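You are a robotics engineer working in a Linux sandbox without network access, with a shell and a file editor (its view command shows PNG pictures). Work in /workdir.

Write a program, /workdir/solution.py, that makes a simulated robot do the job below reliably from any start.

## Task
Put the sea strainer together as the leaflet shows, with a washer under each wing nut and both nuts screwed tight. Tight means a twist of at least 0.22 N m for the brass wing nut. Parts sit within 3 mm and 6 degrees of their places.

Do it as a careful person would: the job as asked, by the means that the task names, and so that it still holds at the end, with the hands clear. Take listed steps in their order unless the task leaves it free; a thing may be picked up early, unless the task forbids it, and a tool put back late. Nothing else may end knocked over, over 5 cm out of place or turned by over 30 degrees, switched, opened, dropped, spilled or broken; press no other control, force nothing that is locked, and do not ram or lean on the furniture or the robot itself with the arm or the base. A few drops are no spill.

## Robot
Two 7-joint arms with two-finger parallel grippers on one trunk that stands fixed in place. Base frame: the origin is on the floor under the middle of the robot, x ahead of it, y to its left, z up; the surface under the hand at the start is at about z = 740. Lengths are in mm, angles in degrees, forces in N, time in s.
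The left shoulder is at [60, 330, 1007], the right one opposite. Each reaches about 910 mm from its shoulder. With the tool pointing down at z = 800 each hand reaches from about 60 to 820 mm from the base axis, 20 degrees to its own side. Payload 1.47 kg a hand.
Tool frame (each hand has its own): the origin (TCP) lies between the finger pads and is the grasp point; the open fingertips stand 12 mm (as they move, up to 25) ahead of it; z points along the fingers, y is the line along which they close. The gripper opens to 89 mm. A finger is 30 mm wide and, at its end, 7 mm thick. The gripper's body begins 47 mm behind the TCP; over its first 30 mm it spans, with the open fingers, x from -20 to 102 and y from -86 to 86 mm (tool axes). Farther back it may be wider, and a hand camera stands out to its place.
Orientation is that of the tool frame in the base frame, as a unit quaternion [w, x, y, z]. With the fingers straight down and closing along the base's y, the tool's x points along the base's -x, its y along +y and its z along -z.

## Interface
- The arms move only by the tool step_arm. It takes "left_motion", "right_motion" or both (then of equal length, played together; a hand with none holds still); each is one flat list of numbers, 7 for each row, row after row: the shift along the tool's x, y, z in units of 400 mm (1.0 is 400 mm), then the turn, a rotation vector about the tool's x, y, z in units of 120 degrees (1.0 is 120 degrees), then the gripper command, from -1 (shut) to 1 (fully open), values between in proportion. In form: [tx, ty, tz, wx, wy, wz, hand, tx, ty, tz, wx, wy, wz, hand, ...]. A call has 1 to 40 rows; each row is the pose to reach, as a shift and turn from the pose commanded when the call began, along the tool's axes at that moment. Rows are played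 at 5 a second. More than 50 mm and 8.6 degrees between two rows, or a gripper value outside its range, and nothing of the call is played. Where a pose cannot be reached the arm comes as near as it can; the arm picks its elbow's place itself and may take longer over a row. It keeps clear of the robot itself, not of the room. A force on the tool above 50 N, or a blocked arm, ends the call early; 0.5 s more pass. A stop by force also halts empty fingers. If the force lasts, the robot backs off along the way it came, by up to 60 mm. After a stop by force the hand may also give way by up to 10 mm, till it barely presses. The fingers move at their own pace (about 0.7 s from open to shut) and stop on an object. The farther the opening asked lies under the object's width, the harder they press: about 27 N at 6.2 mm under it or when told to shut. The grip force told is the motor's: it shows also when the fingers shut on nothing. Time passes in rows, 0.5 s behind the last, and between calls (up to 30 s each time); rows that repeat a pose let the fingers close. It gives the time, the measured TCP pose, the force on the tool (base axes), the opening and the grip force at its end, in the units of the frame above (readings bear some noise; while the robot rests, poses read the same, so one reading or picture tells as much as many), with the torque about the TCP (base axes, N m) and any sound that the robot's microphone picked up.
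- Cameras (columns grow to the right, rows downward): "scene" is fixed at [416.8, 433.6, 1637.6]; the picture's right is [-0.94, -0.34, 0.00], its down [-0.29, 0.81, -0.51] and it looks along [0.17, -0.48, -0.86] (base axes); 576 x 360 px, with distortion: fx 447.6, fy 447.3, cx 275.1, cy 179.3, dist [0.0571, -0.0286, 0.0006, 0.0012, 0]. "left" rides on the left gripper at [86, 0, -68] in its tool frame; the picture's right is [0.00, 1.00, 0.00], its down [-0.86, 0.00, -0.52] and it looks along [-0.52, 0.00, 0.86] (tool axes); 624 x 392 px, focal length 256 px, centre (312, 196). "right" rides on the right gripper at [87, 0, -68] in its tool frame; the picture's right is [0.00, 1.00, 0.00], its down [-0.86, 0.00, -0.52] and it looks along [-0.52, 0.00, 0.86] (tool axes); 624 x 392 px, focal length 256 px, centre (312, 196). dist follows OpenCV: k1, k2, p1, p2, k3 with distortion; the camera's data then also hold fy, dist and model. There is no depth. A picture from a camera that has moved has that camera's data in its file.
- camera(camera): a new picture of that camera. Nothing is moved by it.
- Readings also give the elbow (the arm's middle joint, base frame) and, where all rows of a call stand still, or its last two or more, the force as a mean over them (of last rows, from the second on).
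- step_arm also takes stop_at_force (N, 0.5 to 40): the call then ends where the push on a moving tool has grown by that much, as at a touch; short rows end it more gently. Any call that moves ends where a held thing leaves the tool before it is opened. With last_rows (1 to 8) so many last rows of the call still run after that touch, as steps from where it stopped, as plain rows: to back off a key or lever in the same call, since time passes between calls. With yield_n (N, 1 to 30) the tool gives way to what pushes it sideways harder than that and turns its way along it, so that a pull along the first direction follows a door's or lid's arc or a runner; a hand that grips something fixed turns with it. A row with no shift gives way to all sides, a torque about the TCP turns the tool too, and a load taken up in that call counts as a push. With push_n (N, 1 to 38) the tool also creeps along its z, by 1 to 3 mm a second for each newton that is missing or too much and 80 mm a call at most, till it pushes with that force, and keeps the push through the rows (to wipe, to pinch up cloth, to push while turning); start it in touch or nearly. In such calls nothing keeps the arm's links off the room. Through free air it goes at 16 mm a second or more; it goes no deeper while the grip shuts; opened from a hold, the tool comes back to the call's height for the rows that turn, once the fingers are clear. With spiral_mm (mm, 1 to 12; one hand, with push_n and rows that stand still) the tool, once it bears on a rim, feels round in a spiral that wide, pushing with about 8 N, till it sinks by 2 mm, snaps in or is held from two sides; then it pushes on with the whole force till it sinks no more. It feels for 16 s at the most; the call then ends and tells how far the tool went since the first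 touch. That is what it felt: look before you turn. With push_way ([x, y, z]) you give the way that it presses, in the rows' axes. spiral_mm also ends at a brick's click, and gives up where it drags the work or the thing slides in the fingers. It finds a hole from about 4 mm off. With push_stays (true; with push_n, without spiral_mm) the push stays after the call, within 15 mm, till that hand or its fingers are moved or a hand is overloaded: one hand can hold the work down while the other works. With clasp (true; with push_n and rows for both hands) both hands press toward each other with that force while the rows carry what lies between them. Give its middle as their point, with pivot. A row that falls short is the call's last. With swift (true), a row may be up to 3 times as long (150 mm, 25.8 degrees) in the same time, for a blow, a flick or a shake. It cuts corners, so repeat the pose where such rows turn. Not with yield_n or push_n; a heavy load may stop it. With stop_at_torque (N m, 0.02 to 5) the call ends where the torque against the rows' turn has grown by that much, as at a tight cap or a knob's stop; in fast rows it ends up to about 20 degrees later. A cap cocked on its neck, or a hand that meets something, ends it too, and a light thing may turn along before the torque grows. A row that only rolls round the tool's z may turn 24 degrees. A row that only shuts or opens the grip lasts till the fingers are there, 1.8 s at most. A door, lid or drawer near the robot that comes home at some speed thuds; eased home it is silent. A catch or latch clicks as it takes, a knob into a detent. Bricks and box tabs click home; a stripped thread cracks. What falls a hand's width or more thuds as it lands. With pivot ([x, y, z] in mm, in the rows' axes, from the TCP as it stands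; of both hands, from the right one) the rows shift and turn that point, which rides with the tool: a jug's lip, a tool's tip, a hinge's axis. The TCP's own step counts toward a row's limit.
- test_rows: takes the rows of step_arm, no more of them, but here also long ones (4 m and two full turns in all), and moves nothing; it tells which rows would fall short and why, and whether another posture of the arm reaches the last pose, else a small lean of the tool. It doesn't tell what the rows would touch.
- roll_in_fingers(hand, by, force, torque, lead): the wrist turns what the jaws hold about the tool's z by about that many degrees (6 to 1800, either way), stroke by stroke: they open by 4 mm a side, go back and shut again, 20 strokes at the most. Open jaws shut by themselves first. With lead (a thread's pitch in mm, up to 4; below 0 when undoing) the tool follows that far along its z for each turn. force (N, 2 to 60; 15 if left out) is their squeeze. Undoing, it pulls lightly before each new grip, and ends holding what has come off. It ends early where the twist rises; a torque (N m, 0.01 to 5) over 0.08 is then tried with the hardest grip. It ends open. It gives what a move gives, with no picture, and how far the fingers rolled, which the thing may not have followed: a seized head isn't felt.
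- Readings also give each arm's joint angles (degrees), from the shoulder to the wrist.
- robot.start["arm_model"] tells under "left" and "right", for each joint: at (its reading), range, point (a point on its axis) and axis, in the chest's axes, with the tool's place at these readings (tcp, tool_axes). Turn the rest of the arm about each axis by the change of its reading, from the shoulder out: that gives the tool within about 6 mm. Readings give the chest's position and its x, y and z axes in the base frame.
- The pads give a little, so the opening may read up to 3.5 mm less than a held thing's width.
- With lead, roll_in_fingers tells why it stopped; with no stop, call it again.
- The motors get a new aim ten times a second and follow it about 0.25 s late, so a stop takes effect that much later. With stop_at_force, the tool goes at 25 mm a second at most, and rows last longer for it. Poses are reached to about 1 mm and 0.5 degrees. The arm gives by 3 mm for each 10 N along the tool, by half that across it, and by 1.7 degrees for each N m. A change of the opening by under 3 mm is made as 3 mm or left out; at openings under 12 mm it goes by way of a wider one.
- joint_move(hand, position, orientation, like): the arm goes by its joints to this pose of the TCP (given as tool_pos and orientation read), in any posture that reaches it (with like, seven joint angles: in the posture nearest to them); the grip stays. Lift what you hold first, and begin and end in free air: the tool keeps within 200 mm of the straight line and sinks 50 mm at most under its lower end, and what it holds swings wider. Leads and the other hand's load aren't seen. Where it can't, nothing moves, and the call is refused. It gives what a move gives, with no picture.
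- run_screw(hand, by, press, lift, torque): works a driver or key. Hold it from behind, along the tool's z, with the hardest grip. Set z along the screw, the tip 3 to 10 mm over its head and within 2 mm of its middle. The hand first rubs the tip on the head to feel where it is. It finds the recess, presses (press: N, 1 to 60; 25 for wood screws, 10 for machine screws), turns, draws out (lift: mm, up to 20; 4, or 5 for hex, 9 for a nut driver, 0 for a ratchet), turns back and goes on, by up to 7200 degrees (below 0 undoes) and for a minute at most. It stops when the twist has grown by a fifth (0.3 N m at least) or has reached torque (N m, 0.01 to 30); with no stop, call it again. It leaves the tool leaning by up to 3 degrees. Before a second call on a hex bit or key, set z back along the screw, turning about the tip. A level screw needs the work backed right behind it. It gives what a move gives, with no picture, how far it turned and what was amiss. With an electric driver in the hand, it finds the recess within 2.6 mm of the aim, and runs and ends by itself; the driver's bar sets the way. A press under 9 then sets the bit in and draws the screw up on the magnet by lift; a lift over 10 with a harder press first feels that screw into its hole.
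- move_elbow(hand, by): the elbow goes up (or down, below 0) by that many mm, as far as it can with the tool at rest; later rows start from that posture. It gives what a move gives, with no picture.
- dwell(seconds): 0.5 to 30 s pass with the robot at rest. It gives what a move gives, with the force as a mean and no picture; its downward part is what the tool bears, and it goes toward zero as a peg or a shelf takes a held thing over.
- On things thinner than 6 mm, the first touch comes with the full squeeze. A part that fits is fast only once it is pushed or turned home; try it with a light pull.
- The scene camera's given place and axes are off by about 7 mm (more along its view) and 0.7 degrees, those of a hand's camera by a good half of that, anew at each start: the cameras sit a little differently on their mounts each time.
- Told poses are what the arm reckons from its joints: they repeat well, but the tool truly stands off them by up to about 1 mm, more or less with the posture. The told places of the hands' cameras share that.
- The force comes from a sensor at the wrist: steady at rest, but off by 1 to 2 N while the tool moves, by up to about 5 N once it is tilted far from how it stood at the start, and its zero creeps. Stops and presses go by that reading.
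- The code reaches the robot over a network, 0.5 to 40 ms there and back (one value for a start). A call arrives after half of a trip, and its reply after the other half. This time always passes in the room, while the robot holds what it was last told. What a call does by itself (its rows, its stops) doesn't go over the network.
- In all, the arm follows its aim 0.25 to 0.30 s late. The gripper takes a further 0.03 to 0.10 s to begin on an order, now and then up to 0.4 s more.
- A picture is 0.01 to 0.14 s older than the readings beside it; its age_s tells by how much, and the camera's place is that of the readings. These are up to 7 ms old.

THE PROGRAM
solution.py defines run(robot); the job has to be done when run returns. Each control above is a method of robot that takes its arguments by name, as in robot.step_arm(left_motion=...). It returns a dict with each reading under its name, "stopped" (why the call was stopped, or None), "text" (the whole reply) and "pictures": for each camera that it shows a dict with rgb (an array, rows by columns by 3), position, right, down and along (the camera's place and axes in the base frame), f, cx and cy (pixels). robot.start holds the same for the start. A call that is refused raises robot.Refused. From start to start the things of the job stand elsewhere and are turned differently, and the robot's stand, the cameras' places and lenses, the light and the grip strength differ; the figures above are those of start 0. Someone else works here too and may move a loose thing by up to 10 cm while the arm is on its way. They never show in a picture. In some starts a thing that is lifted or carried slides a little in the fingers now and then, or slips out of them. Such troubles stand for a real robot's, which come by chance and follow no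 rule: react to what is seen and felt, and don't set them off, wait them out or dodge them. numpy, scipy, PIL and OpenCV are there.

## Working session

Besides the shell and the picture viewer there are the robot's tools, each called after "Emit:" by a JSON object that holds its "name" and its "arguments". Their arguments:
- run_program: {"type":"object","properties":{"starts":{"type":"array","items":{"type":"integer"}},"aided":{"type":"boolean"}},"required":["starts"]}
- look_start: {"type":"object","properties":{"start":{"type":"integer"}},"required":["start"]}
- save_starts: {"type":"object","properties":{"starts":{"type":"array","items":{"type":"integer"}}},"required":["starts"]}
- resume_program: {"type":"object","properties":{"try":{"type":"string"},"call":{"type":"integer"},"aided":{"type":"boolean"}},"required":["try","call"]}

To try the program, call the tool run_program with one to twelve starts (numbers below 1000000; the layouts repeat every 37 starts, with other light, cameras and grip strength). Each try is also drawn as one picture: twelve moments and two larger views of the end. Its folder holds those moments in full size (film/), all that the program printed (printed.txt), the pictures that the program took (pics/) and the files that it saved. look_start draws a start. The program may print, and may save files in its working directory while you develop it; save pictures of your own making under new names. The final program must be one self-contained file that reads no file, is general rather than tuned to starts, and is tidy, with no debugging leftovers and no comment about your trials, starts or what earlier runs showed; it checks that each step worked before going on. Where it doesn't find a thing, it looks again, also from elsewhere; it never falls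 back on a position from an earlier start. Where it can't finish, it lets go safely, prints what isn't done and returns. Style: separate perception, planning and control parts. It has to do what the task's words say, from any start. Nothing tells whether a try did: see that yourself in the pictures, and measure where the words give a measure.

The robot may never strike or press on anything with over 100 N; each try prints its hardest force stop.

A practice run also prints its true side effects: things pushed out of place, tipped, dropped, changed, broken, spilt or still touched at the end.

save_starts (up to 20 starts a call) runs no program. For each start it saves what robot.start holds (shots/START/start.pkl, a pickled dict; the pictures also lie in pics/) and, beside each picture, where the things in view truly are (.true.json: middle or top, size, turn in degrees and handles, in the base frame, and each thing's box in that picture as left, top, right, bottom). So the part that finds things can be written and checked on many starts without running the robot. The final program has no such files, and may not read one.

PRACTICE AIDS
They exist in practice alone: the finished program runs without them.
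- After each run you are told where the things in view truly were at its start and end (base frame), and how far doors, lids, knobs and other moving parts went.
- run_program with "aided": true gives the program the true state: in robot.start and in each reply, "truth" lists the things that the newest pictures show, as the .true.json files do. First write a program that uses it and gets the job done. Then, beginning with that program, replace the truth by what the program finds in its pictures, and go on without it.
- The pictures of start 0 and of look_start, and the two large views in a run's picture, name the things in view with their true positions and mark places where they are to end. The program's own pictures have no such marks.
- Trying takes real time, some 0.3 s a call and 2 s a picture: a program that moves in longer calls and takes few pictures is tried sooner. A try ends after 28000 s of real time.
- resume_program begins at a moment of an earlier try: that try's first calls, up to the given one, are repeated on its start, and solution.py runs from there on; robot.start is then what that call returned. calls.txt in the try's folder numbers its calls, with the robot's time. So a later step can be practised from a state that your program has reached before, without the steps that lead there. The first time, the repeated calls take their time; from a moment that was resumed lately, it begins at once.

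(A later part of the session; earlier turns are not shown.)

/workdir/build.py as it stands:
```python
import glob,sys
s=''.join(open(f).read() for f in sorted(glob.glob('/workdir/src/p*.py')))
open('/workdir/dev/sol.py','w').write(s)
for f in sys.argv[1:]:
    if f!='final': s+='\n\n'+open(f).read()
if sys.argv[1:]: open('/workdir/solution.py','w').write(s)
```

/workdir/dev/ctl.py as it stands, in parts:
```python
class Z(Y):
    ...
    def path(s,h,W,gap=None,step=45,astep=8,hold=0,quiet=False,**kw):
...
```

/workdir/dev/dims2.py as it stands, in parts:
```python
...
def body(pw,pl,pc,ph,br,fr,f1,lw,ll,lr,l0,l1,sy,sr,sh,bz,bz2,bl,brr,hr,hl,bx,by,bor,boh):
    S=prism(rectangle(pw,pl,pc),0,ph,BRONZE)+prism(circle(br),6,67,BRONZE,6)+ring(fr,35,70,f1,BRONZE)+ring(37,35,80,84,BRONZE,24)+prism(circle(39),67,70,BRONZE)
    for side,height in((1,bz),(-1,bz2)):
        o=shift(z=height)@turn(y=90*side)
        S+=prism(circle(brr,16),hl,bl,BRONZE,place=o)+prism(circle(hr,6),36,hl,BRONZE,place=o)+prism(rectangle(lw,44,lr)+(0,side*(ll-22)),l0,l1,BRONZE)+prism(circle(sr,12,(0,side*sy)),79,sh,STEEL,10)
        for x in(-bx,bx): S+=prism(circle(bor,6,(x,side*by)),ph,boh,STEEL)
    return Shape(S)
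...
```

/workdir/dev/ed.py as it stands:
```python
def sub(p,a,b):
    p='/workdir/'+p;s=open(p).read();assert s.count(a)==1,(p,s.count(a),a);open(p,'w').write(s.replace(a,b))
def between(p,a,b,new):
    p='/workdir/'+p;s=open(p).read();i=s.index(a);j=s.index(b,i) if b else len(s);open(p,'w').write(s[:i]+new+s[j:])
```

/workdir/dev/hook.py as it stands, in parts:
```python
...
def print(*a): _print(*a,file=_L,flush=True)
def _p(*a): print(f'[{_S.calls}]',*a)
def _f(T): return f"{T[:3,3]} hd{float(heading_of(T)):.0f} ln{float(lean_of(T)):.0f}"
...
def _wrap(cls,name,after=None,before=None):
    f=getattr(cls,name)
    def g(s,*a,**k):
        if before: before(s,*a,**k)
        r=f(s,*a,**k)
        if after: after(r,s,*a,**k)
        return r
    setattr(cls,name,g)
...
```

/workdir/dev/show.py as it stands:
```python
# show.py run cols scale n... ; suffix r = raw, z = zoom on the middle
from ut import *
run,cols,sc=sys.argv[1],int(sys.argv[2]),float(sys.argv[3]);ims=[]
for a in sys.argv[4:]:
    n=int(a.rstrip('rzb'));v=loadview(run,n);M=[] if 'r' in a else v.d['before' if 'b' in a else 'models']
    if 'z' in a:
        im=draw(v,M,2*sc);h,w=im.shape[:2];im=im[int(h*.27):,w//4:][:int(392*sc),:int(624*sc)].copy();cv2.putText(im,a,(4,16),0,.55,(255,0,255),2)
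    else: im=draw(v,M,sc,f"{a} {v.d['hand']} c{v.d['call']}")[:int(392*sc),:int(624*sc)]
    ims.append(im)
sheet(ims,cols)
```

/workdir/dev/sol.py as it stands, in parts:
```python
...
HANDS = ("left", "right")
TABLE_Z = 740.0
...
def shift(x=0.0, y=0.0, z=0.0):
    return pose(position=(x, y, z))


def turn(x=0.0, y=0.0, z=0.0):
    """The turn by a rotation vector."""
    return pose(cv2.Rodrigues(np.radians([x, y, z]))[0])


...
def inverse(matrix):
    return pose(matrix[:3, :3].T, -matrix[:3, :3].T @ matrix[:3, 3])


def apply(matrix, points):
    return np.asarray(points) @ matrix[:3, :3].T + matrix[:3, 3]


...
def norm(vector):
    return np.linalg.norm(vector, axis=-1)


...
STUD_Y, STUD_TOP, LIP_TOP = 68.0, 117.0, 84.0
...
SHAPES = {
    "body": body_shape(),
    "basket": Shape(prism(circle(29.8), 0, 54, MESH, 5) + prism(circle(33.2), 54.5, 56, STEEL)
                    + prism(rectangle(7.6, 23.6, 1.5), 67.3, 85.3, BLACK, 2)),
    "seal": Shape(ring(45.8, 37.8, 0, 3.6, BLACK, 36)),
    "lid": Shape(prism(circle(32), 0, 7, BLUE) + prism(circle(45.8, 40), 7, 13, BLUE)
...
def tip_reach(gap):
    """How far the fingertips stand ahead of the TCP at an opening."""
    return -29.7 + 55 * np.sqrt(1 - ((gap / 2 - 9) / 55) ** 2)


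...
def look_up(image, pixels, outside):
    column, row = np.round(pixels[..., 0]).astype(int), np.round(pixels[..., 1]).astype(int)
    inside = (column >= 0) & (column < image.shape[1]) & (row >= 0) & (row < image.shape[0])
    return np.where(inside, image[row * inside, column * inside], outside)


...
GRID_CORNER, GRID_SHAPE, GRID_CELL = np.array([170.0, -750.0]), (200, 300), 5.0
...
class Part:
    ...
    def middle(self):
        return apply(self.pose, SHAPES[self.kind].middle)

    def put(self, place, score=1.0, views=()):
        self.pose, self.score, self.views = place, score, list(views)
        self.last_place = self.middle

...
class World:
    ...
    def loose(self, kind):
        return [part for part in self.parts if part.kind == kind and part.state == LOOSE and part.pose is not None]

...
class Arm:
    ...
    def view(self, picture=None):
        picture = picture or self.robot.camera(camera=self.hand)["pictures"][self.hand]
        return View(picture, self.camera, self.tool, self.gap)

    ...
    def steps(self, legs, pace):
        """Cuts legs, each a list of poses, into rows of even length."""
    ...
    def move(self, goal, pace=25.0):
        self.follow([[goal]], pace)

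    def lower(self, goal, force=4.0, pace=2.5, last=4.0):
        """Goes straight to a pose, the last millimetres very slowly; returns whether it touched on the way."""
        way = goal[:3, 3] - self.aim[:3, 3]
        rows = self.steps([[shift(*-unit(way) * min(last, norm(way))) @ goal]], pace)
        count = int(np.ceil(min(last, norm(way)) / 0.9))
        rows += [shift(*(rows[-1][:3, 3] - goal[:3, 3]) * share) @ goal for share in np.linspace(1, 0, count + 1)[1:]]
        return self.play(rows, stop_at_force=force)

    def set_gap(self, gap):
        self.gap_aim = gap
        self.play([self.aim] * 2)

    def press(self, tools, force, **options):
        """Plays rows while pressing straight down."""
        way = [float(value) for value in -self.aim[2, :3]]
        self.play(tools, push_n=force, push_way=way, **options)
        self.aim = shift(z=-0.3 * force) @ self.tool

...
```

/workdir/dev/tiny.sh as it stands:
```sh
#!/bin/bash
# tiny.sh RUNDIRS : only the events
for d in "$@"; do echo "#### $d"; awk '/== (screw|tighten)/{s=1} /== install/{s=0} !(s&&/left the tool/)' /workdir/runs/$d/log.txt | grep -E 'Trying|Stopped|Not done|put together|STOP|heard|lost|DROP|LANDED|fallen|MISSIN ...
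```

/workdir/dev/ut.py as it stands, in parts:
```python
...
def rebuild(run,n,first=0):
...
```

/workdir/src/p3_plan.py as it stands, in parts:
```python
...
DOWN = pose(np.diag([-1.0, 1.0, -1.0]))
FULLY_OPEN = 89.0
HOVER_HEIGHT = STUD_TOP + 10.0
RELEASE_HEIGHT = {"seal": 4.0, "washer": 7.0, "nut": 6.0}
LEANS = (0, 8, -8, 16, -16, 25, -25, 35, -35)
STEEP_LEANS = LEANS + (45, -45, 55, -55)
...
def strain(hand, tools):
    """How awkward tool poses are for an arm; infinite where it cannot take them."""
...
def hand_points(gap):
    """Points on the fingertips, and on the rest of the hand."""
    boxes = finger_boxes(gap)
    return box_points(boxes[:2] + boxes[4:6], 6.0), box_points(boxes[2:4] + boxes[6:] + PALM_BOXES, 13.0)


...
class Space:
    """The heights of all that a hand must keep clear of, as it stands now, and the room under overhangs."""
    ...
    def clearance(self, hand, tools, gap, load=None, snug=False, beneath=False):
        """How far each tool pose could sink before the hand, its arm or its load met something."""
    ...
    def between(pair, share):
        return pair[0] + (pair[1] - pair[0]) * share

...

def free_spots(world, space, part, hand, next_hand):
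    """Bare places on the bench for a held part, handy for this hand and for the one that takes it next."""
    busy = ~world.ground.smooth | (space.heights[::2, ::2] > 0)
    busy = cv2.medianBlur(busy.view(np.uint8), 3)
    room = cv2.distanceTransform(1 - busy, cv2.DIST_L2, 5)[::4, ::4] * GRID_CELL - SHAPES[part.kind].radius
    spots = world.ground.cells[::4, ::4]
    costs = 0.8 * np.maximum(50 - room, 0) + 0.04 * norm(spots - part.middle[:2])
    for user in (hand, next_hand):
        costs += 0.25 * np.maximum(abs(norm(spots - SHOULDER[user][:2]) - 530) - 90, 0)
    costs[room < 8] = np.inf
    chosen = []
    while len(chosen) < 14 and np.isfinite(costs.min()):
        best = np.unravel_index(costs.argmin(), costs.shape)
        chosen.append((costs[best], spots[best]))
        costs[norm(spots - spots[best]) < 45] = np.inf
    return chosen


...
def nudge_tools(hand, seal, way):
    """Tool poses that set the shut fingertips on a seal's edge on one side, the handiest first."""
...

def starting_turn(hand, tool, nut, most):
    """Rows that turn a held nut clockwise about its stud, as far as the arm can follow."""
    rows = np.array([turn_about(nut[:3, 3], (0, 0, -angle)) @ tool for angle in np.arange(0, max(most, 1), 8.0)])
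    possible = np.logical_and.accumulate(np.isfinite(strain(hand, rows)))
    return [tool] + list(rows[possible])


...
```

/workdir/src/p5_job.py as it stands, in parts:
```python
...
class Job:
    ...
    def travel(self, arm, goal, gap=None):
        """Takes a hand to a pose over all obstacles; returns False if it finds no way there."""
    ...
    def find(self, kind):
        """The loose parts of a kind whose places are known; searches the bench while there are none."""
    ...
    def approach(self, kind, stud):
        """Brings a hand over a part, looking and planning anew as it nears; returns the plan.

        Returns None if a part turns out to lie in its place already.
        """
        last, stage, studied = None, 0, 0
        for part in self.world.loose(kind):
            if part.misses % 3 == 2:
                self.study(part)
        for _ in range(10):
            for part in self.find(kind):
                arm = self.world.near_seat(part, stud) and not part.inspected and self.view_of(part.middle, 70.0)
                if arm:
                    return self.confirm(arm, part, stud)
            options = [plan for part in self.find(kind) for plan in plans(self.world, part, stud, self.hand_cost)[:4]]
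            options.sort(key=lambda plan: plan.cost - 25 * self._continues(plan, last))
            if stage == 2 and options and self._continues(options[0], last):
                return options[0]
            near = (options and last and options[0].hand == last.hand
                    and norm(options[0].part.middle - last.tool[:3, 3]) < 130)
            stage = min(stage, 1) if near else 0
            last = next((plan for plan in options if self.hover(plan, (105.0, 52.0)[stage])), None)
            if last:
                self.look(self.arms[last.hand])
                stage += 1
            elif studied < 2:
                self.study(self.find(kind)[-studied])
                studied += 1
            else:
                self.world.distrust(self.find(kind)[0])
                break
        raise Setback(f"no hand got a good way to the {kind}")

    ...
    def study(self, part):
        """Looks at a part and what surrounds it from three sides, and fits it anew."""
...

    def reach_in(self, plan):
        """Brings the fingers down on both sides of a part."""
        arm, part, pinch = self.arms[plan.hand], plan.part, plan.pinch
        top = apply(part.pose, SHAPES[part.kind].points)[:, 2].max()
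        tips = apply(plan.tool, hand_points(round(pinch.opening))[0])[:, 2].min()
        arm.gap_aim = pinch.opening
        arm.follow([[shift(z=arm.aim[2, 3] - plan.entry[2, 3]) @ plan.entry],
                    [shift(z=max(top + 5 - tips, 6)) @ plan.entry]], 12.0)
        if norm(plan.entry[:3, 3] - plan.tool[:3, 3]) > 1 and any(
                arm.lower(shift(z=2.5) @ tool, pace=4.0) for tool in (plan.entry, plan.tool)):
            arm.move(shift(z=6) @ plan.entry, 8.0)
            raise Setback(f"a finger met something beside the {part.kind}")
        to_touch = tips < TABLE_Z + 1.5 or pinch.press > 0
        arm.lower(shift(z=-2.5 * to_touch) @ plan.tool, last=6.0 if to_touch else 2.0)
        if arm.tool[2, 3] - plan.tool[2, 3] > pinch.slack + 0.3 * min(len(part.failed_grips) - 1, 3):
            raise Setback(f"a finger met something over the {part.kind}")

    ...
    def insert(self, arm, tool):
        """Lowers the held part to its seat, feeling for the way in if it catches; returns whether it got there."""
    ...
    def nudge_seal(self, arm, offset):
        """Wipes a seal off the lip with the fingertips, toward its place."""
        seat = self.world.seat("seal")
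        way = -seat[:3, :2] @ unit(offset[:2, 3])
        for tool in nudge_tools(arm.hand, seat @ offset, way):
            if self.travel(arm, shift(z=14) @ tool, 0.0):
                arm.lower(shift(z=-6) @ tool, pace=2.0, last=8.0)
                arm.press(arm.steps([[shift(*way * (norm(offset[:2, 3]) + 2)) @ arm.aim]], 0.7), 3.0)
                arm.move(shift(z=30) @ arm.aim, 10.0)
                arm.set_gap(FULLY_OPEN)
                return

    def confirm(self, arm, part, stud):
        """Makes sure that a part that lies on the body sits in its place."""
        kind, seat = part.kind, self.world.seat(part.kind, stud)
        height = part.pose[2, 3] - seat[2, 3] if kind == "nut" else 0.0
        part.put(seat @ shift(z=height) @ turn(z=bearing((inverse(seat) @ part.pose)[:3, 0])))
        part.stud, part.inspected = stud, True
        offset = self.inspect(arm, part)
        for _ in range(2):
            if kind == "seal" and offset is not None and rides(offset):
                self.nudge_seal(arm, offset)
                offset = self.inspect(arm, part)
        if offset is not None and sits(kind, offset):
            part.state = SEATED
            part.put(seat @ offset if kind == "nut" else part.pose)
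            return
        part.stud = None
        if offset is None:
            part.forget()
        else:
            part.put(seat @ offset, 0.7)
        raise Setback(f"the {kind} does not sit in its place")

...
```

```bash
cd /workdir; W=150 dev/tiny.sh $(cd runs; ls -d 041_*) | grep -v 'dropped on purpose\|Not done\|== end'
```

```text
#### 041_start200
[34] lost lid v9 [468.2 152.7 757.7]
[34] <basket> Trying again: the fingers did not close on the basket.
[52] lost basket v12 [469.3 287.6 782.9]
[63] DROP basket at [ -9.9 39.9 177.8]
[64] lost basket v14 [560.7 100. 930.2]
[68] LANDED basket v15 [(array([-0.7, 1.2, 57. ]), 0, -104.0)]
[77] fallen basket [15, 16, 17, 18] 0.86 [570.8 60.2 796.2] tl0 | err[ 0.8 -0.8 -0.8] tl0 dyaw-0.3
Trying again: the basket does not sit in its place.
[105] <seal> [129] <lid> [150] <yoke> [166] DROP yoke at [ 17.9 -34.8 138.5]
[167] lost yoke v39 [588.7 26.2 889. ]
[171] LANDED yoke v40 [(array([137.3, -46.8, 4. ]), 0, -100.0)]
[184] STOP stopped in row 9 (right hand): the held thing left the tool
Trying again: the yoke slipped out of the fingers.
[185] lost yoke v43 [570.2 59. 870.9]
[200] fallen yoke [44, 45, 46, 47] 0.89 [570.7 60. 834.4] tl0 | err[-0.3 -0. -0.6] tl0 dyaw0.2
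[203] <washer> [217] DROP washer at [ 9.5 -117.5 103.2]
[218] lost washer v51 [580. -57.6 855.3]
[225] LANDED washer v52 [(array([ 14.3, -151.8, 9. ]), 0, -90.0), (array([ 15.3, -128.8, 4. ]), 14, -63.0)]
[243] <washer> [267] <nut> Trying again: the fingers did not close on the nut.
[289] STOP stopped in row 2 (left hand): the held thing left the tool
[311] STOP stopped in row 5 (left hand): the held thing left the tool
Trying again: the nut slipped out of the fingers.
[311] lost nut v69 [473.1 24.2 814.2]
[328] DROP nut at [-61.8 4.9 117. ]
[329] lost nut v72 [508. 64.2 869.2]
[333] LANDED nut v73 [(array([-13.7, -97.8, 9. ]), 90, -158.0), (array([-110.7, 45.2, 9. ]), 90, -4.0)]
#### 041_start201
[31] <basket> Trying again: the fingers did not close on the basket.
[45] lost basket v12 [ 445.2 -175.6 782.9]
[56] DROP basket at [-88.8 -23.1 121.1]
[57] lost basket v14 [480.9 -63.1 873.3]
[61] LANDED basket v15 [(array([-106.6, -66.4, 33. ]), 87, -30.0)]
[100] <seal> [128] <lid> [149] <yoke> [164] STOP stopped in row 7 (right hand): the held thing left the tool
Trying again: the yoke slipped out of the fingers.
[164] lost yoke v37 [ 615.4 -162.5 834.8]
[189] <washer> [203] heard: thud
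[203] DROP washer at [ 6.8 -80.3 139.1]
[204] lost washer v46 [ 576.1 -119.5 891.4]
[208] LANDED washer v47 [(array([ 13.4, -152.4, 9. ]), 0, -92.0), (array([ -14.6, -138.4, 3. ]), 8, 155.0)]
Trying again: the fingers did not close on the washer.
Trying again: the right arm fell short of its pose.
[221] lost washer v49 [ 582.4 -191.5 750.3]
Trying again: the fingers did not close on the washer.
Trying again: the fingers did not close on the washer.
[245] study washer
[259] fallen washer [53, 54, 55] 0.90 [ 562. -170. 743.8] tl14 | err[-0. 0. 0.8] tl11
Trying again: the fingers did not close on the washer.
Trying again: the fingers did not close on the washer.
Trying again: the washer slipped out of the fingers.
[298] lost washer v61 [ 557.3 -169.9 757.4]
[322] <washer> Trying again: the fingers did not close on the washer.
Trying again: the fingers did not close on the washer.
[345] study washer
[355] fallen washer [71, 72, 73] 0.91 [ 543.3 -180.5 740.8] tl4 | err[-1.7 1.5 -0.2] tl180
[374] heard: thud / STOP stopped in row 13 (left hand): the held thing left the tool
Trying again: the washer slipped out of the fingers.
[374] lost washer v76 [424.5 108.6 894.5]
Trying again: the fingers did not close on the washer.
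[406] heard: thud / STOP stopped in row 10 (left hand): the held thing left the tool
Trying again: the washer slipped out of the fingers.
[406] lost washer v82 [ 568.5 -105.3 872.9]
Trying again: the fingers did not close on the washer.
[427] study washer
[437] fallen washer [87, 88, 89] 0.83 [511.9 -71. 742.2] tl6 | err[-0.1 -0. 1.2] tl0
[437] study washer
[447] fallen washer [90, 91, 92] 0.86 [511.6 -71.5 742.2] tl4 | err[-0.4 -0.5 1.2] tl0
[447] lost washer v92 [511.6 -71.5 742.2]
Trying again: no hand got a good way to the washer.
[460] fallen washer [93, 94, 95, 96] NONE
[478] fallen washer [93, 94, 95, 96, 97, 98, 99, 100] 0.77 [511.4 -71.4 741.1] tl6 | err[-0.6 -0.4 0.1] tl0
[478] study washer
[488] fallen washer [101, 102, 103] 0.92 [510.5 -70.7 741.1] tl2 | err[-1.5 0.3 0.1] tl0
[488] study washer
[498] fallen washer [104, 105, 106] 0.92 [510. -70.5 742.1] tl4 | err[-2. 0.5 1.1] tl0
[498] lost washer v106 [510. -70.5 742.1]
Trying again: no hand got a good way to the washer.
[511] fallen washer [107, 108, 109, 110] 0.84 [510.5 -71. 741.5] tl6 | err[-1.5 0. 0.5] tl0
[511] study washer
[521] fallen washer [111, 112, 113] 0.93 [510.6 -70.3 741.5] tl5 | err[-1.4 0.7 0.5] tl0
[521] study washer
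[531] fallen washer [114, 115, 116] 0.92 [510.6 -70.7 742.1] tl5 | err[-1.4 0.3 1.1] tl0
[531] lost washer v116 [510.6 -70.7 742.1]
Trying again: no hand got a good way to the washer.
[544] fallen washer [117, 118, 119, 120] 0.93 [510.5 -70.3 740.8] tl4 | err[-1.5 0.7 -0.2] tl0
[544] study washer
[554] fallen washer [121, 122, 123] 0.93 [510.5 -70.8 742.1] tl3 | err[-1.5 0.2 1.1] tl0
[554] study washer
[564] fallen washer [124, 125, 126] 0.94 [510. -70.6 742.9] tl4 | err[-2. 0.4 1.9] tl0
[564] lost washer v126 [510. -70.6 742.9]
Trying again: no hand got a good way to the washer.
[577] fallen washer [127, 128, 129, 130] 0.90 [510.4 -70.8 740.7] tl3 | err[-1.6 0.2 -0.3] tl0
[577] study washer
 File "solution.py", line 2442, in g
 File "solution.py", line 2490, in _asm
 File "solution.py", line 2484, in _inst
 File "solution.py", line 2378, in g
 File "solution.py", line 2206, in install
 File "solution.py", line 1936, in approach
 self.study(self.find(kind)[-studied])
 File "solution.py", line 2378, in g
 File "solution.py", line 1966, in study
 File "solution.py", line 2378, in g
 File "solution.py", line 1817, in look
 File "solution.py", line 2390, in _v
 File "solution.py", line 2363, in g
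 if _S.calls>_S.limit: raise RuntimeError('dev limit')
RuntimeError: dev limit
Stopped: dev limit.
#### 041_start202
[31] <basket> [45] DROP basket at [-47.5 -44. 144.7]
[46] lost basket v12 [523.1 -34.7 897.3]
[50] lost nut v13 [387. -16.9 749.3]
[50] LANDED basket v13 [(array([-156.2, -70.6, 33. ]), 88, 169.0)]
[89] <seal> [120] <lid> [141] <yoke> [157] DROP yoke at [ 23.1 -19.5 136.3]
[158] lost yoke v36 [592.9 -9.5 888.8]
[162] LANDED yoke v37 [(array([ 81.8, -59.6, 4. ]), 0, -126.0)]
[200] <washer> [214] DROP washer at [ 4.9 -18.6 134. ]
[215] lost washer v48 [574.6 -9.4 885.4]
[219] LANDED washer v49 [(array([ 18.8, -150.6, 9. ]), 0, -91.0), (array([ 4.8, -18.6, 114. ]), 0, -28.0)]
[238] <washer> [250] fallen washer [54, 55, 56, 57] 0.91 [574.7 -8.8 854.6] tl4 | err[-0.3 0.2 0.6] tl0
[278] <nut> [315] DROP nut at [-59.8 12.2 120. ]
[316] lost nut v70 [509.9 20.7 873.1]
[322] LANDED nut v71 [(array([-187.2, 224.4, 9. ]), 90, 176.0), (array([104.8, 17.4, 9. ]), 90, 175.0)]
#### 041_start203
[34] <basket> [48] DROP basket at [-47.1 38. 144.7]
[49] lost basket v12 [522.5 -52.7 896.5]
[53] LANDED basket v13 [(array([-155.3, 59.4, 33. ]), 87, 55.0)]
[93] <seal> [122] <lid> [145] <yoke> [159] DROP yoke at [ 20.4 -33.6 139.1]
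[160] lost yoke v35 [ 589.9 -123.7 890.9]
[164] LANDED yoke v36 [(array([106.7, -68.6, 6. ]), 1, -91.0)]
[185] <washer> [199] DROP washer at [ 3.8 -2.5 135. ]
[200] lost washer v44 [573.3 -92.1 886.4]
[204] LANDED washer v45 [(array([ 15.7, -151.6, 9. ]), 0, -90.0), (array([ 4.7, -2.6, 114. ]), 0, -24.0)]
[226] <washer> [239] fallen washer [51, 52, 53, 54] 0.91 [573.2 -92.3 853.2] tl2 | err[-0.8 0.7 -0.8] tl0
Trying again: the fingers did not close on the washer.
[253] lost washer v57 [573. -92.7 854.3]
[265] fallen washer [58, 59, 60, 61] 0.90 [573.8 -86.8 853.5] tl3 | err[-0.2 0.2 -0.5] tl0
[273] STOP stopped in row 4 (right hand): the held thing left the tool
Trying again: the washer slipped out of the fingers.
[273] lost washer v62 [573.6 -86.4 864.8]
[288] fallen washer [63, 64, 65, 66] 0.91 [580.5 -86.1 853.6] tl3 | err[-0.5 -0.1 -0.4] tl0
[310] <nut> [344] heard: thud
[344] DROP nut at [-20.9 -55.3 137.4]
[345] lost nut v77 [ 547.7 -145.6 890. ]
[349] LANDED nut v78 [(array([117.7, 97.4, 9. ]), 90, 49.0), (array([ -44.3, -169.6, 8. ]), 121, 39.0)]
#### 041_start204
[31] <basket> [47] DROP basket at [ -1.4 6. 165.3]
[48] lost basket v12 [568.7 17.8 918.2]
[52] LANDED basket v13 [(array([ -3.1, -14.3, 107. ]), 36, -61.0)]
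[63] fallen basket [13, 14, 15, 16] NONE
[76] lost nut v20 [421. 80.9 748.8]
[76] fallen basket [13, 14, 15, 16, 17, 18, 19, 20] 0.65 [568.3 -3.7 846.3] tl38 | err[ 1.3 1.3 -0.7] tl42 dyaw-12.0
[97] <seal> [121] <lid> [142] <yoke> [158] DROP yoke at [ 18. -25.5 136.8]
[159] lost yoke v39 [588. -13.8 887.8]
[163] LANDED yoke v40 [(array([143.9, -68.3, 4. ]), 180, -143.0)]
[184] <washer> [198] heard: thud
[198] DROP washer at [ 8.2 -87.4 139.5]
[199] lost washer v48 [577.7 -77.5 891.2]
[203] LANDED washer v49 [(array([ 14.9, -152.3, 9. ]), 0, -90.0), (array([ 29.9, -124.3, 3. ]), 10, -108.0)]
[224] <washer> [247] <nut> [253] lost nut v61 [421. 80.7 748.9]
[290] DROP nut at [-42.3 3.5 135.4]
[291] lost nut v67 [528.3 13.1 888.2]
[295] LANDED nut v68 [(array([-82.1, 9.7, 8. ]), 114, -51.0), (array([-228.1, 66.7, 8. ]), 121, -153.0)]
#### 041_start205
[31] <basket> [45] DROP basket at [-59.6 15.9 144.7]
[46] heard: thud
[46] lost basket v12 [560.2 26.9 895.9]
[47] heard: thud
[50] LANDED basket v13 [(array([ -80.5, 7.8, -707. ]), 87, 55.0)]
[60] fallen basket [13, 14, 15, 16] NONE
[77] fallen basket [13, 14, 15, 16, 17, 18, 19, 20] NONE
[139] fallen basket [36, 37, 38, 39] NONE
[153] fallen basket [36, 37, 38, 39, 40, 41, 42, 43] NONE
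[220] fallen basket [59, 60, 61, 62] NONE
[220] Stopped FAILED no basket was found
#### 041_start206
[31] <basket> [54] heard: thud
[54] DROP basket at [ 59. 65.4 135.2]
[55] lost basket v14 [729.3 -23.2 888.1]
[59] LANDED basket v15 [(array([220.6, 269.1, 43. ]), 0, -77.0)]
[62] study basket
[71] fallen basket [17, 18, 19] 0.81 [890.9 181.1 782.4] tl1 | err[-0.1 1.1 -0.6] tl0 dyaw1.2
[71] study basket
[81] fallen basket [20, 21, 22] 0.84 [890.8 181.2 782.6] tl1 | err[-0.2 1.2 -0.4] tl0 dyaw1.9
[81] lost basket v22 [890.8 181.2 782.6]
Trying again: no hand got a good way to the basket.
[94] fallen basket [23, 24, 25, 26] NONE
[112] fallen basket [23, 24, 25, 26, 27, 28, 29, 30] NONE
[174] fallen basket [46, 47, 48, 49] NONE
[187] study basket
[200] fallen basket [53, 54, 55] 0.86 [891.2 181.1 782.1] tl0 | err[ 0.2 1.1 -0.9] tl0 dyaw2.4
[200] study basket
[211] fallen basket [56, 57, 58] 0.85 [890.6 180.9 782.4] tl0 | err[-0.4 0.9 -0.6] tl0 dyaw1.4
[211] lost basket v58 [890.6 180.9 782.4]
Trying again: no hand got a good way to the basket.
[224] fallen basket [59, 60, 61, 62] NONE
[241] fallen basket [59, 60, 61, 62, 63, 64, 65, 66] NONE
 File "solution.py", line 2442, in g
 File "solution.py", line 2490, in _asm
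 File "solution.py", line 2484, in _inst
 File "solution.py", line 2378, in g
 File "solution.py", line 2206, in install
 File "solution.py", line 1920, in approach
 File "solution.py", line 1900, in find
 File "solution.py", line 2378, in g
 File "solution.py", line 1817, in look
 File "solution.py", line 2390, in _v
 File "solution.py", line 2363, in g
 if _S.calls>_S.limit: raise RuntimeError('dev limit')
RuntimeError: dev limit
Stopped: dev limit.
#### 041_start207
[32] <basket> [49] DROP basket at [ 55.1 0.1 145.3]
[50] lost basket v12 [676.2 60.3 897.5]
[54] LANDED basket v13 [(array([113.2, 93.7, 33. ]), 87, 17.0)]
[107] <seal> [131] <lid> [152] <yoke> [169] DROP yoke at [ 5.4 -14.3 139.3]
[170] lost yoke v39 [624.8 45.9 891.6]
[174] LANDED yoke v40 [(array([ 5.2, -14.3, 119. ]), 4, -90.0)]
[184] fallen yoke [40, 41, 42, 43] 0.86 [627.3 46. 857.9] tl5 | err[ 1.3 -0. -1.1] tl4 dyaw-0.1
[208] <washer> [236] heard: thud
[236] DROP washer at [ 9.8 -68.6 138. ]
[237] lost washer v54 [631.1 -8.7 889.9]
[243] LANDED washer v55 [(array([ 94.2, -112.3, 1. ]), 0, -82.0), (array([ 14.2, -208.3, 9. ]), 0, -90.0)]
[262] <washer> [274] STOP stopped in row 3 (right hand): the held thing left the tool
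Trying again: the washer slipped out of the fingers.
[274] lost washer v61 [715.3 -49. 747.3]
```

```bash
cd /workdir; sed -n '/LANDED washer/,/^\[427\]/p' runs/041_start201/log.txt | grep -v "hover True" | cut -c1-200
```

```text
[208] LANDED washer v47 [(array([  13.4, -152.4,    9. ]), 0, -92.0), (array([ -14.6, -138.4,    3. ]), 8, 155.0)]
[211] take v48 right [ 581.2 -190.8  770.8] hd-180 ln4 seats w24 e0 c26 sc0.80 [ 582.4 -191.5  750.3] tl4 | err[-0.6  0.5  1.3] tl0
[214]   closed 4.1 25.4 z 779.5 F [-0.4 -5.  11.7]
Trying again: the fingers did not close on the washer.
Trying again: the right arm fell short of its pose.
[221]   lost washer v49 [ 582.4 -191.5  750.3]
[224] take v50 right [ 549.8 -186.7  770.2] hd-86 ln54 seats w22 e0 c101 sc0.78 [ 553.9 -176.1  743.4] tl9 | err[-1.1  1.9  0.4] tl8
[227]   pressed [ 550.  -187.6  769.4] [-2.3 -0.9  7.6]
[228]   pressed [ 551.  -187.7  768.1] [-1.3 -1.2  6.9]
[228]   closed 0.0 22.1 z 768.1 F [-1.3 -1.2  6.9]
Trying again: the fingers did not close on the washer.
[240] take v52 left [ 548.8 -180.9  770.8] hd-165 ln53 seats w22 e0 c109 sc0.95 [ 559.  -178.   743.7] tl1 | err[ 0.  -0.   0.7] tl11
[243]   pressed [ 548.1 -183.5  766.7] [-2.1  1.9  7.4]
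[244]   pressed [ 546.2 -186.2  768.8] [-2.3 -1.5  6.9]
[244]   closed 0.0 21.6 z 768.8 F [-2.3 -1.5  6.9]
Trying again: the fingers did not close on the washer.
[245]   study washer
[259]   fallen washer [53, 54, 55] 0.90 [ 562.  -170.   743.8] tl14 | err[-0.   0.   0.8] tl11
[266] take v57 left [ 549.9 -172.1  770.3] hd-140 ln54 seats w22 e0 c110 sc0.91 [ 561.7 -171.1  743.6] tl14 | err[-0.3 -1.1  0.6] tl11
[269]   pressed [ 550.2 -172.4  770.6] [-2.5  5.   7.9]
[270]   pressed [ 550.7 -173.7  768.9] [0.9 2.  5.8]
[270]   closed 0.0 21.6 z 768.9 F [0.9 2.  5.8]
Trying again: the fingers did not close on the washer.
[275]   untwist left [ 35.7 -56.8 -32.8 133.5 -27.2  97.7 137.2] -> [-23.3 -42.8   0.4 135.8   0.4  87.2 101.9]
[281] take v59 right [ 563.8 -181.2  768.1] hd-90 ln53 seats w22 e0 c100 sc0.91 [ 564.1 -170.5  741. ] tl1 | err[-0.9  1.5 -2. ] tl12
[284]   pressed [ 564.5 -180.3  769.2] [-1.5 -0.2  6.4]
[285]   pressed [ 565.6 -181.8  769.3] [ 0.1 -1.8  8.2]
[285]   closed 6.8 27.7 z 769.3 F [ 0.1 -1.8  8.2]
Trying again: the fingers did not close on the washer.
[293] take v61 right [ 563.1 -179.9  768.2] hd-60 ln54 seats w22 e0 c101 sc0.89 [ 557.8 -170.3  741.1] tl0 | err[-0.2  2.7 -1.9] tl10
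[296]   pressed [ 562.9 -180.   766.4] [-1.6 -1.4  7.3]
[297]   pressed [ 563.  -180.7  766.8] [-3.1 -2.4  6.3]
[297]   closed 22.8 27.8 z 766.8 F [-3.1 -2.4  6.3]
Trying again: the washer slipped out of the fingers.
[298]   lost washer v61 [ 557.3 -169.9  757.4]
[305] take v63 right [ 586.4 -222.2  767.8] hd-90 ln55 seats w22 e0 c102 sc0.88 [ 586.4 -210.8  741. ] tl1 | err[ 0.4  2.2 -3. ] tl180
[308]   pressed [ 586.5 -221.8  769.3] [-2.1 -1.2  6.8]
[309]   pressed [ 587.7 -222.2  769.5] [-0.3 -0.9  7.9]
[309]   closed 21.9 28.1 z 769.5 F [-0.3 -0.9  7.9]
[311]   held v64 0.98/0.8 slid [ 1.5  0.8 -0.9] [-0.   0.5 -0.3] [ 586.5 -210.2  756.4] tl1 | err[ 0.5  1.8 -1.6] tl180
[315]   held v65 0.98/0.8 slid [-0.3  0.1 -0.3] [ 0.   0.6 -0.2] [568.4  29.  865.4] tl0 | err[-0.6  2.  -1.6] tl178
[318]   insert True [569.3  18.2 874. ] hd-90 ln53 off [ 0.1  0.2 -0.2] F [-0.2 -0.4 -0.3] gap 21.9
[318]   let_go [569.4  18.4 873.8] hd-91 ln53 gap 21.9 F [-0.2 -0.4 -0.3]
[322]   on_seat v66 0.98/1.0 [ 0.1 -0.8 -1.7] [569.7  28.7 838.1] tl0 | err[-0.3  1.7 -1.9] tl180
[322] == install ('washer', -1) clock 427.4 real 419 cpu 60
[328] take v68 right [ 554.6 -188.5  767.8] hd-60 ln55 seats w22 e0 c102 sc0.85 [ 549.  -178.6  740.9] tl1 | err[-0.   2.4 -0.1] tl180
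[331]   pressed [ 556.  -187.7  768.7] [-0.3  0.   7.2]
[332]   pressed [ 556.8 -187.8  767.4] [ 1.2 -0.4  7.2]
[332]   closed 0.0 21.7 z 767.4 F [ 1.2 -0.4  7.2]
Trying again: the fingers did not close on the washer.
[340] take v70 right [ 547.5 -190.8  767.8] hd-90 ln54 seats w22 e0 c128 sc0.93 [ 547.4 -179.8  740.8] tl0
[343]   pressed [ 548.1 -189.7  769.9] [-1.   0.6  6.9]
[344]   pressed [ 547.6 -191.   767. ] [-2.1 -0.6  7.3]
[344]   closed 0.0 22.1 z 767.0 F [-2.1 -0.6  7.3]
Trying again: the fingers did not close on the washer.
[345]   study washer
[355]   fallen washer [71, 72, 73] 0.91 [ 543.3 -180.5  740.8] tl4 | err[-1.7  1.5 -0.2] tl180
[363]   untwist left [-119.    73.   142.   131.2  -39.3  111.7  138.8] -> [-25.2 -43.1   1.5 136.1   1.2  87.   84.1]
[366] take v75 left [ 534.4 -184.5  767.9] hd-165 ln54 seats w22 e0 c116 sc0.96 [ 545.  -181.7  740.8] tl0 | err[-0.   0.3 -0.2] tl180
[369]   pressed [ 534.5 -184.9  766.5] [-3.   3.3  7. ]
[370]   pressed [ 536.  -185.5  767. ] [-0.1  1.7  7.1]
[370]   closed 22.4 27.5 z 767.0 F [-0.1  1.7  7.1]
[372]   held v76 0.98/0.9 slid [ 1.5 -0.1  1.1] [-0.  -2.4 -0.3] [ 546.2 -180.8  754.7] tl3 | err[-0.8  0.2  0.7] tl179
[374]     heard: thud / STOP stopped in row 13 (left hand): the held thing left the tool; the commanded pose is now the measured one
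Trying again: the washer slipped out of the fingers.
[374]   lost washer v76 [424.5 108.6 894.5]
[386] take v79 left [449.1  46.  769.7] hd75 ln52 seats w22 e0 c105 sc0.90 [446.2  36.2 742.4] tl2 | err[0.2 0.2 1.4] tl0
[389]   pressed [449.8  46.3 766.8] [ 0.6 -1.4  6.8]
[390]   pressed [452.6  46.2 766.8] [ 3.3 -2.5  6.8]
[390]   closed 0.0 22.6 z 766.8 F [ 3.3 -2.5  6.8]
Trying again: the fingers did not close on the washer.
[398] take v81 left [446.   30.9 768.4] hd75 ln53 seats w22 e0 c103 sc0.87 [443.4  20.5 741.3] tl1 | err[-0.6 -0.5  0.3] tl0
[401]   pressed [447.1  30.7 766.9] [ 1.3 -3.   5.6]
[402]   pressed [447.1  30.6 767.1] [ 0.  -0.9  8.8]
[402]   closed 22.4 28.3 z 767.1 F [ 0.  -0.9  8.8]
[404]   held v82 0.98/0.9 slid [1.5 0.  0.6] [-0.  -2.8 -0.4] [442.   19.2 755.4] tl3 | err[0.  0.2 0.4] tl0
[406]     heard: thud / STOP stopped in row 10 (left hand): the held thing left the tool; the commanded pose is now the measured one
Trying again: the washer slipped out of the fingers.
[406]   lost washer v82 [ 568.5 -105.3  872.9]
[418] take v85 left [496.2 -88.8 769.9] hd-135 ln53 seats w22 e0 c145 sc0.83 [503.7 -81.5 742.7] tl1 | err[-0.3 -0.5  1.7] tl0
[421]   pressed [496.3 -89.7 766.9] [-2.3  4.1  6.9]
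[422]   pressed [495.7 -90.4 766.7] [-3.1  3.3  6.2]
[422]   closed 0.0 22.7 z 766.7 F [-3.1  3.3  6.2]
Trying again: the fingers did not close on the washer.
[427]   study washer
```

```bash
cd /workdir/dev; python show.py 041_start201 3 0.9 48 49 52 60 61 68 75 76 82
```

```text
(no output)
```

View /workdir/v/m.png

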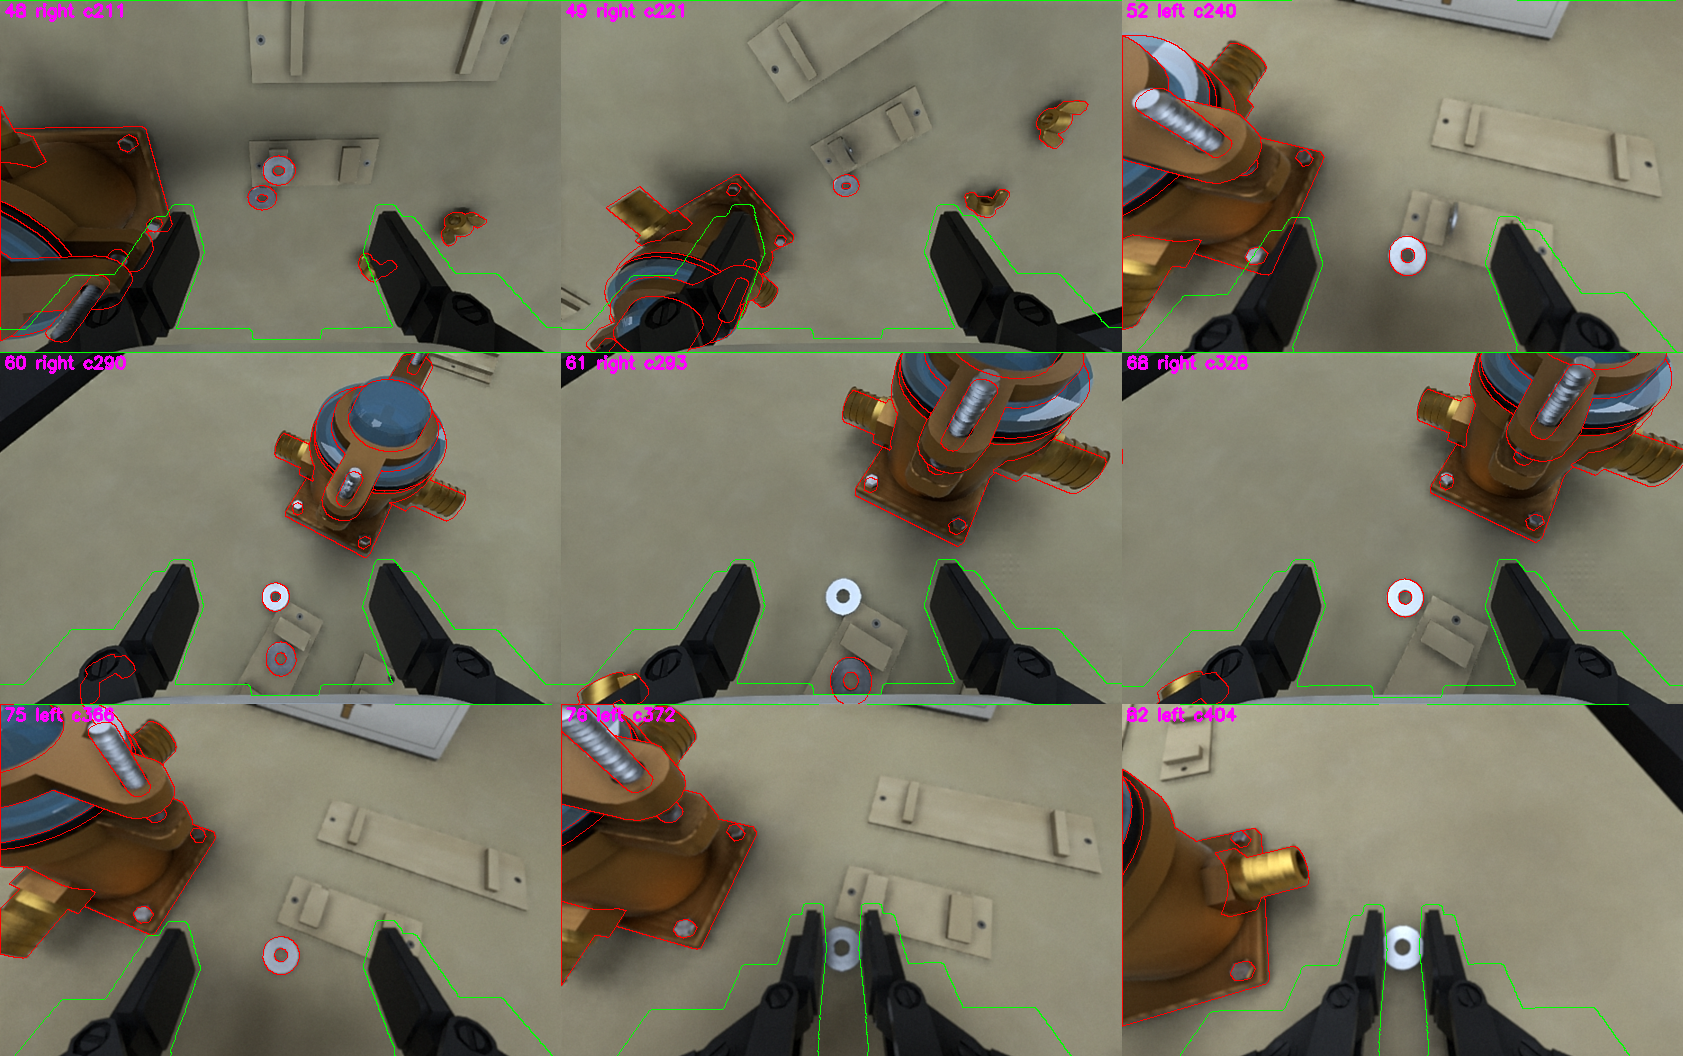

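```bash
cd /workdir; cp -r src src_041; cat > /tmp/e7.py <<'E'
import sys; sys.path.insert(0,'/workdir/dev')
from ed import *
P='src/p3_plan.py'
sub(P,'''def free_spots(world, space, part, hand, next_hand):
    """Bare places on the bench for a held part, handy for this hand and for the one that takes it next."""
    busy = ~world.ground.smooth | (space.heights[::2, ::2] > 0)
    busy = cv2.medianBlur(busy.view(np.uint8), 3)
    room = cv2.distanceTransform(1 - busy, cv2.DIST_L2, 5)[::4, ::4] * GRID_CELL - SHAPES[part.kind].radius
''','''def bare_room(world, space):
    """How far the bench top is bare and smooth round each cell of the ground."""
    busy = ~world.ground.smooth | (space.heights[::2, ::2] > 0)
    return cv2.distanceTransform(1 - cv2.medianBlur(busy.view(np.uint8), 3), cv2.DIST_L2, 5) * GRID_CELL


def free_spots(world, space, part, hand, next_hand):
    """Bare places on the bench for a held part, handy for this hand and for the one that takes it next."""
    room = bare_room(world, space)[::4, ::4] - SHAPES[part.kind].radius
''')
sub(P,'''def starting_turn(''','''def drags(world, part):
    """Ways to draw a small part into the open under the shut fingertips, as (hand, tool, way), the best first."""
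    space, found = Space(world, part), []
    room, shares = bare_room(world, space), np.linspace(0, 1, 7)[:, None]
    crown = (*part.middle[:2], apply(part.pose, SHAPES[part.kind].points)[:, 2].max())
    for side, lean in itertools.product(range(0, 360, 15), (20, 35, 50, -20)):
        way = DRAG_LENGTH * turn(z=side)[:3, 0]
        cells = (part.middle + shares * way)[:, :2] - GRID_CORNER
        cramped = np.maximum(45 - look_up(room, cells[:, ::-1] / GRID_CELL - 0.5, 0.0), 0) @ shares[:, 0]
        for askew in (0, 40, -40):
            attitude = turn(z=side + askew + 180 * (lean > 0)) @ turn(y=-lean) @ DOWN
            tool = shift(*crown) @ attitude @ shift(15 * np.sign(lean), 0, -tip_reach(0.0))
            tools = np.array([shift(*step) @ tool for step in shares * way])
            for hand in HANDS:
                cost = cramped + 0.2 * abs(askew) + strain(hand, shift(z=15) @ tools).max()
                if np.isfinite(cost) and space.clearance(hand, tools, 0.0, snug=True).min() > -2.5:
                    found.append((cost, hand, tool, way))
    return [entry[1:] for entry in sorted(found, key=lambda entry: entry[0])]


def starting_turn(''')
sub(P,'''HOVER_HEIGHT = STUD_TOP + 10.0
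''','''HOVER_HEIGHT = STUD_TOP + 10.0
DRAG_LENGTH = 60.0
''')
P='src/p5_job.py'
sub(P,'''        last, stage, studied = None, 0, 0
        for part in self.world.loose(kind):
            if part.misses % 3 == 2:
                self.study(part)
        for _ in range(10):''','''        last, stage, stalls = None, 0, 0
        for part in self.world.loose(kind):
            if part.misses % 4 >= 2:
                (self.draw_out if part.misses % 2 else self.study)(part)
        for _ in range(12):''')
sub(P,'''            elif studied < 2:
                self.study(self.find(kind)[-studied])
                studied += 1
''','''            elif stalls < 4:
                (self.draw_out if stalls % 2 else self.study)(self.find(kind)[-(stalls // 2)])
                stalls += 1
''')
sub(P,'''    def reach_in(self, plan):''','''    def wipe(self, arm, tool, way, force, pace):
        """Sets the shut fingertips down at a pose and draws them along a way; returns whether they got there."""
        if not self.travel(arm, shift(z=14) @ tool, 0.0):
            return False
        arm.lower(shift(z=-6) @ tool, pace=2.0, last=8.0)
        if arm.tool[2, 3] - tool[2, 3] < 5:
            arm.press(arm.steps([[shift(*way) @ arm.aim]], pace), force)
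        arm.move(shift(z=30) @ arm.aim, 10.0)
        return True

    def draw_out(self, part):
        """Draws a washer or a nut that lies on the bench top away from what hems it in."""
        if part.pose is None or part.middle[2] > TABLE_Z + {"washer": 7, "nut": 20}.get(part.kind, -np.inf):
            return
        for hand, tool, way in drags(self.world, part)[:4]:
            if self.wipe(self.arms[hand], tool, way, 4.0, 2.0):
                part.put(shift(*way) @ part.pose)
                part.failed_grips = []
                return

    def reach_in(self, plan):''')
between(P,'''        for tool in nudge_tools(''','''    def confirm(''','''        for tool in nudge_tools(arm.hand, seat @ offset, way):
            if self.wipe(arm, tool, way * (norm(offset[:2, 3]) + 2), 3.0, 0.7):
                arm.set_gap(FULLY_OPEN)
                return

''')
E
python /tmp/e7.py; python build.py; cd dev; cat > t14.py <<'E'
from ut import *
for a in sys.argv[1:]:
    run,n,kind,*i=a.split(':');w=rebuild(run,int(n))
    parts=[p for p in w.loose(kind) if p.middle[2]<770]; part=parts[int(i[0])] if i else min(parts,key=lambda p:norm(p.middle-w.body[:3,3]))
    t=time.time();D=drags(w,part)
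    print(a,apply(inverse(w.body),part.middle),len(D),'%.1fs'%(time.time()-t))
    for h,tool,way in D[:4]:
        tips=apply(tool,hand_points(0)[0]);lo=tips[tips[:,2]<tips[:,2].min()+.1].mean(0)
        print('  ',h,way,tool[:3,2].round(2).tolist(),'cam z %.0f'%(apply(tool,(86,0,-68))[2]-740),lo-part.middle)
E
python t14.py 041_start201:89:washer 041_start201:55:washer 041_start204:68:nut
```

```text
041_start201:89:washer [-57.8 -31.4   2. ] 0 0.2s
041_start201:55:washer [  -7.9 -130.4    3.8] 0 0.2s
041_start204:68:nut [-82.7   9.1   7.4] 27 0.2s
   right [-58.   15.5   0. ] [0.33, -0.09, -0.94] cam z 73 [-27.2   7.3   2.5]
   right [-58.   15.5   0. ] [0.33, -0.09, -0.94] cam z 132 [-27.2   7.3   2.5]
   right [-60.   0.   0.] [0.34, -0.0, -0.94] cam z 132 [-28.2   0.    2.5]
   left [-60.   0.   0.] [0.34, -0.0, -0.94] cam z 132 [-28.2   0.    2.5]
```

```bash
cd /workdir; sed -i 's/(20, 35, 50, -20))/(20, 35, -20, -35, -50))/; s/shift(15 \* np.sign(lean), 0, -tip_reach(0.0))/shift(-15 * np.sign(lean), 0, -tip_reach(0.0))/' src/p3_plan.py; python build.py; cd dev; python t14.py 041_start201:89:washer 041_start201:55:washer 041_start204:68:nut; grep -n "^43[5-9]" ../runs/041_start201/calls.txt
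```

```text
041_start201:89:washer [-57.8 -31.4   2. ] 0 0.3s
041_start201:55:washer [  -7.9 -130.4    3.8] 130 0.2s
   left [-60.   0.   0.] [0.57, -0.0, -0.82] cam z 141 [0.  0.  3.6]
   left [-58.   15.5   0. ] [0.31, 0.14, -0.94] cam z 70 [0.  0.  3.6]
   left [-58.   15.5   0. ] [0.31, 0.14, -0.94] cam z 129 [0.  0.  3.6]
   left [-60.   0.   0.] [0.57, -0.0, -0.82] cam z 43 [0.  0.  3.6]
041_start204:68:nut [-82.7   9.1   7.4] 0 0.3s
435:435 570.9 s test_rows
436:436 574.4 s step_arm
437:437 574.4 s camera
438:438 575.4 s test_rows
439:439 579.9 s step_arm
```

```bash
cd /workdir; cat > /tmp/e8.py <<'E'
import sys; sys.path.insert(0,'/workdir/dev')
from ed import *
P='src/p3_plan.py'
between(P,'def drags(','def starting_turn(','''def drags(world, part):
    """Ways to draw a small part into the open under the shut fingertips, as (hand, tool, way), the best first."""
    space, tips, found = Space(world, part), hand_points(0)[0], []
    room, shares = bare_room(world, space), np.linspace(0, 1, 7)
    crown = np.array([*part.middle[:2], apply(part.pose, SHAPES[part.kind].points)[:, 2].max()])
    for side, lean, roll in itertools.product(range(0, 360, 15), (20, 30, 42), range(0, 360, 90)):
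        way, attitude = turn(z=side)[:3, 0], turn(z=side) @ turn(y=lean) @ DOWN @ turn(z=roll)
        edge = apply(attitude, tips)
        edge = edge[edge[:, 2] < edge[:, 2].min() + 0.1].mean(0)
        steps = np.outer(shares, DRAG_LENGTH * way)
        tools = np.array([shift(*crown + 5 * way - edge + step) @ attitude for step in steps])
        cells = ((crown + steps)[:, :2] - GRID_CORNER) / GRID_CELL - 0.5
        cramped = np.maximum(45 - look_up(room, cells[:, ::-1], 0.0), 0) @ shares
        for hand in HANDS:
            cost = cramped + strain(hand, shift(z=15) @ tools).max()
            if np.isfinite(cost) and space.clearance(hand, tools, 0.0, snug=True).min() > -2.5:
                found.append((cost, hand, tools[0], steps[-1]))
    return [entry[1:] for entry in sorted(found, key=lambda entry: entry[0])]


''')
E
python /tmp/e8.py;python build.py; cd dev; python t14.py 041_start201:89:washer 041_start201:55:washer 041_start204:68:nut
```

```text
041_start201:89:washer [-57.8 -31.4   2. ] 7 0.2s
   left [-52. -30.   0.] [0.43, 0.25, -0.87] cam z 88 [-4.3 -2.5  2.1]
   left [-52. -30.   0.] [0.58, 0.33, -0.74] cam z 78 [-4.3 -2.5  2.1]
   left [-42.4 -42.4   0. ] [0.47, 0.47, -0.74] cam z 78 [-3.5 -3.5  2.1]
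   left [-58.  -15.5   0. ] [0.65, 0.17, -0.74] cam z 78 [-4.8 -1.3  2.1]
041_start201:55:washer [  -7.9 -130.4    3.8] 109 0.2s
   left [-58.   15.5   0. ] [0.33, -0.09, -0.94] cam z 97 [-4.8  1.3  3.6]
   left [-60.   0.   0.] [0.34, -0.0, -0.94] cam z 97 [-5.   0.   3.6]
   left [-58.  -15.5   0. ] [0.33, 0.09, -0.94] cam z 129 [-4.8 -1.3  3.6]
   left [-58.  -15.5   0. ] [0.33, 0.09, -0.94] cam z 70 [-4.8 -1.3  3.6]
041_start204:68:nut [-82.7   9.1   7.4] 0 0.2s
```

```bash
cd /workdir; cat >> dev/hook.py <<'E'
_wrap(Job,'wipe',lambda r,s,arm,tool,way,*a:_p('  wipe',r,arm.hand,_f(tool),way))
E
cd dev; python mkres.py 041_start201 89 'job.install("washer",-1)'
```

```text
(no output)
```

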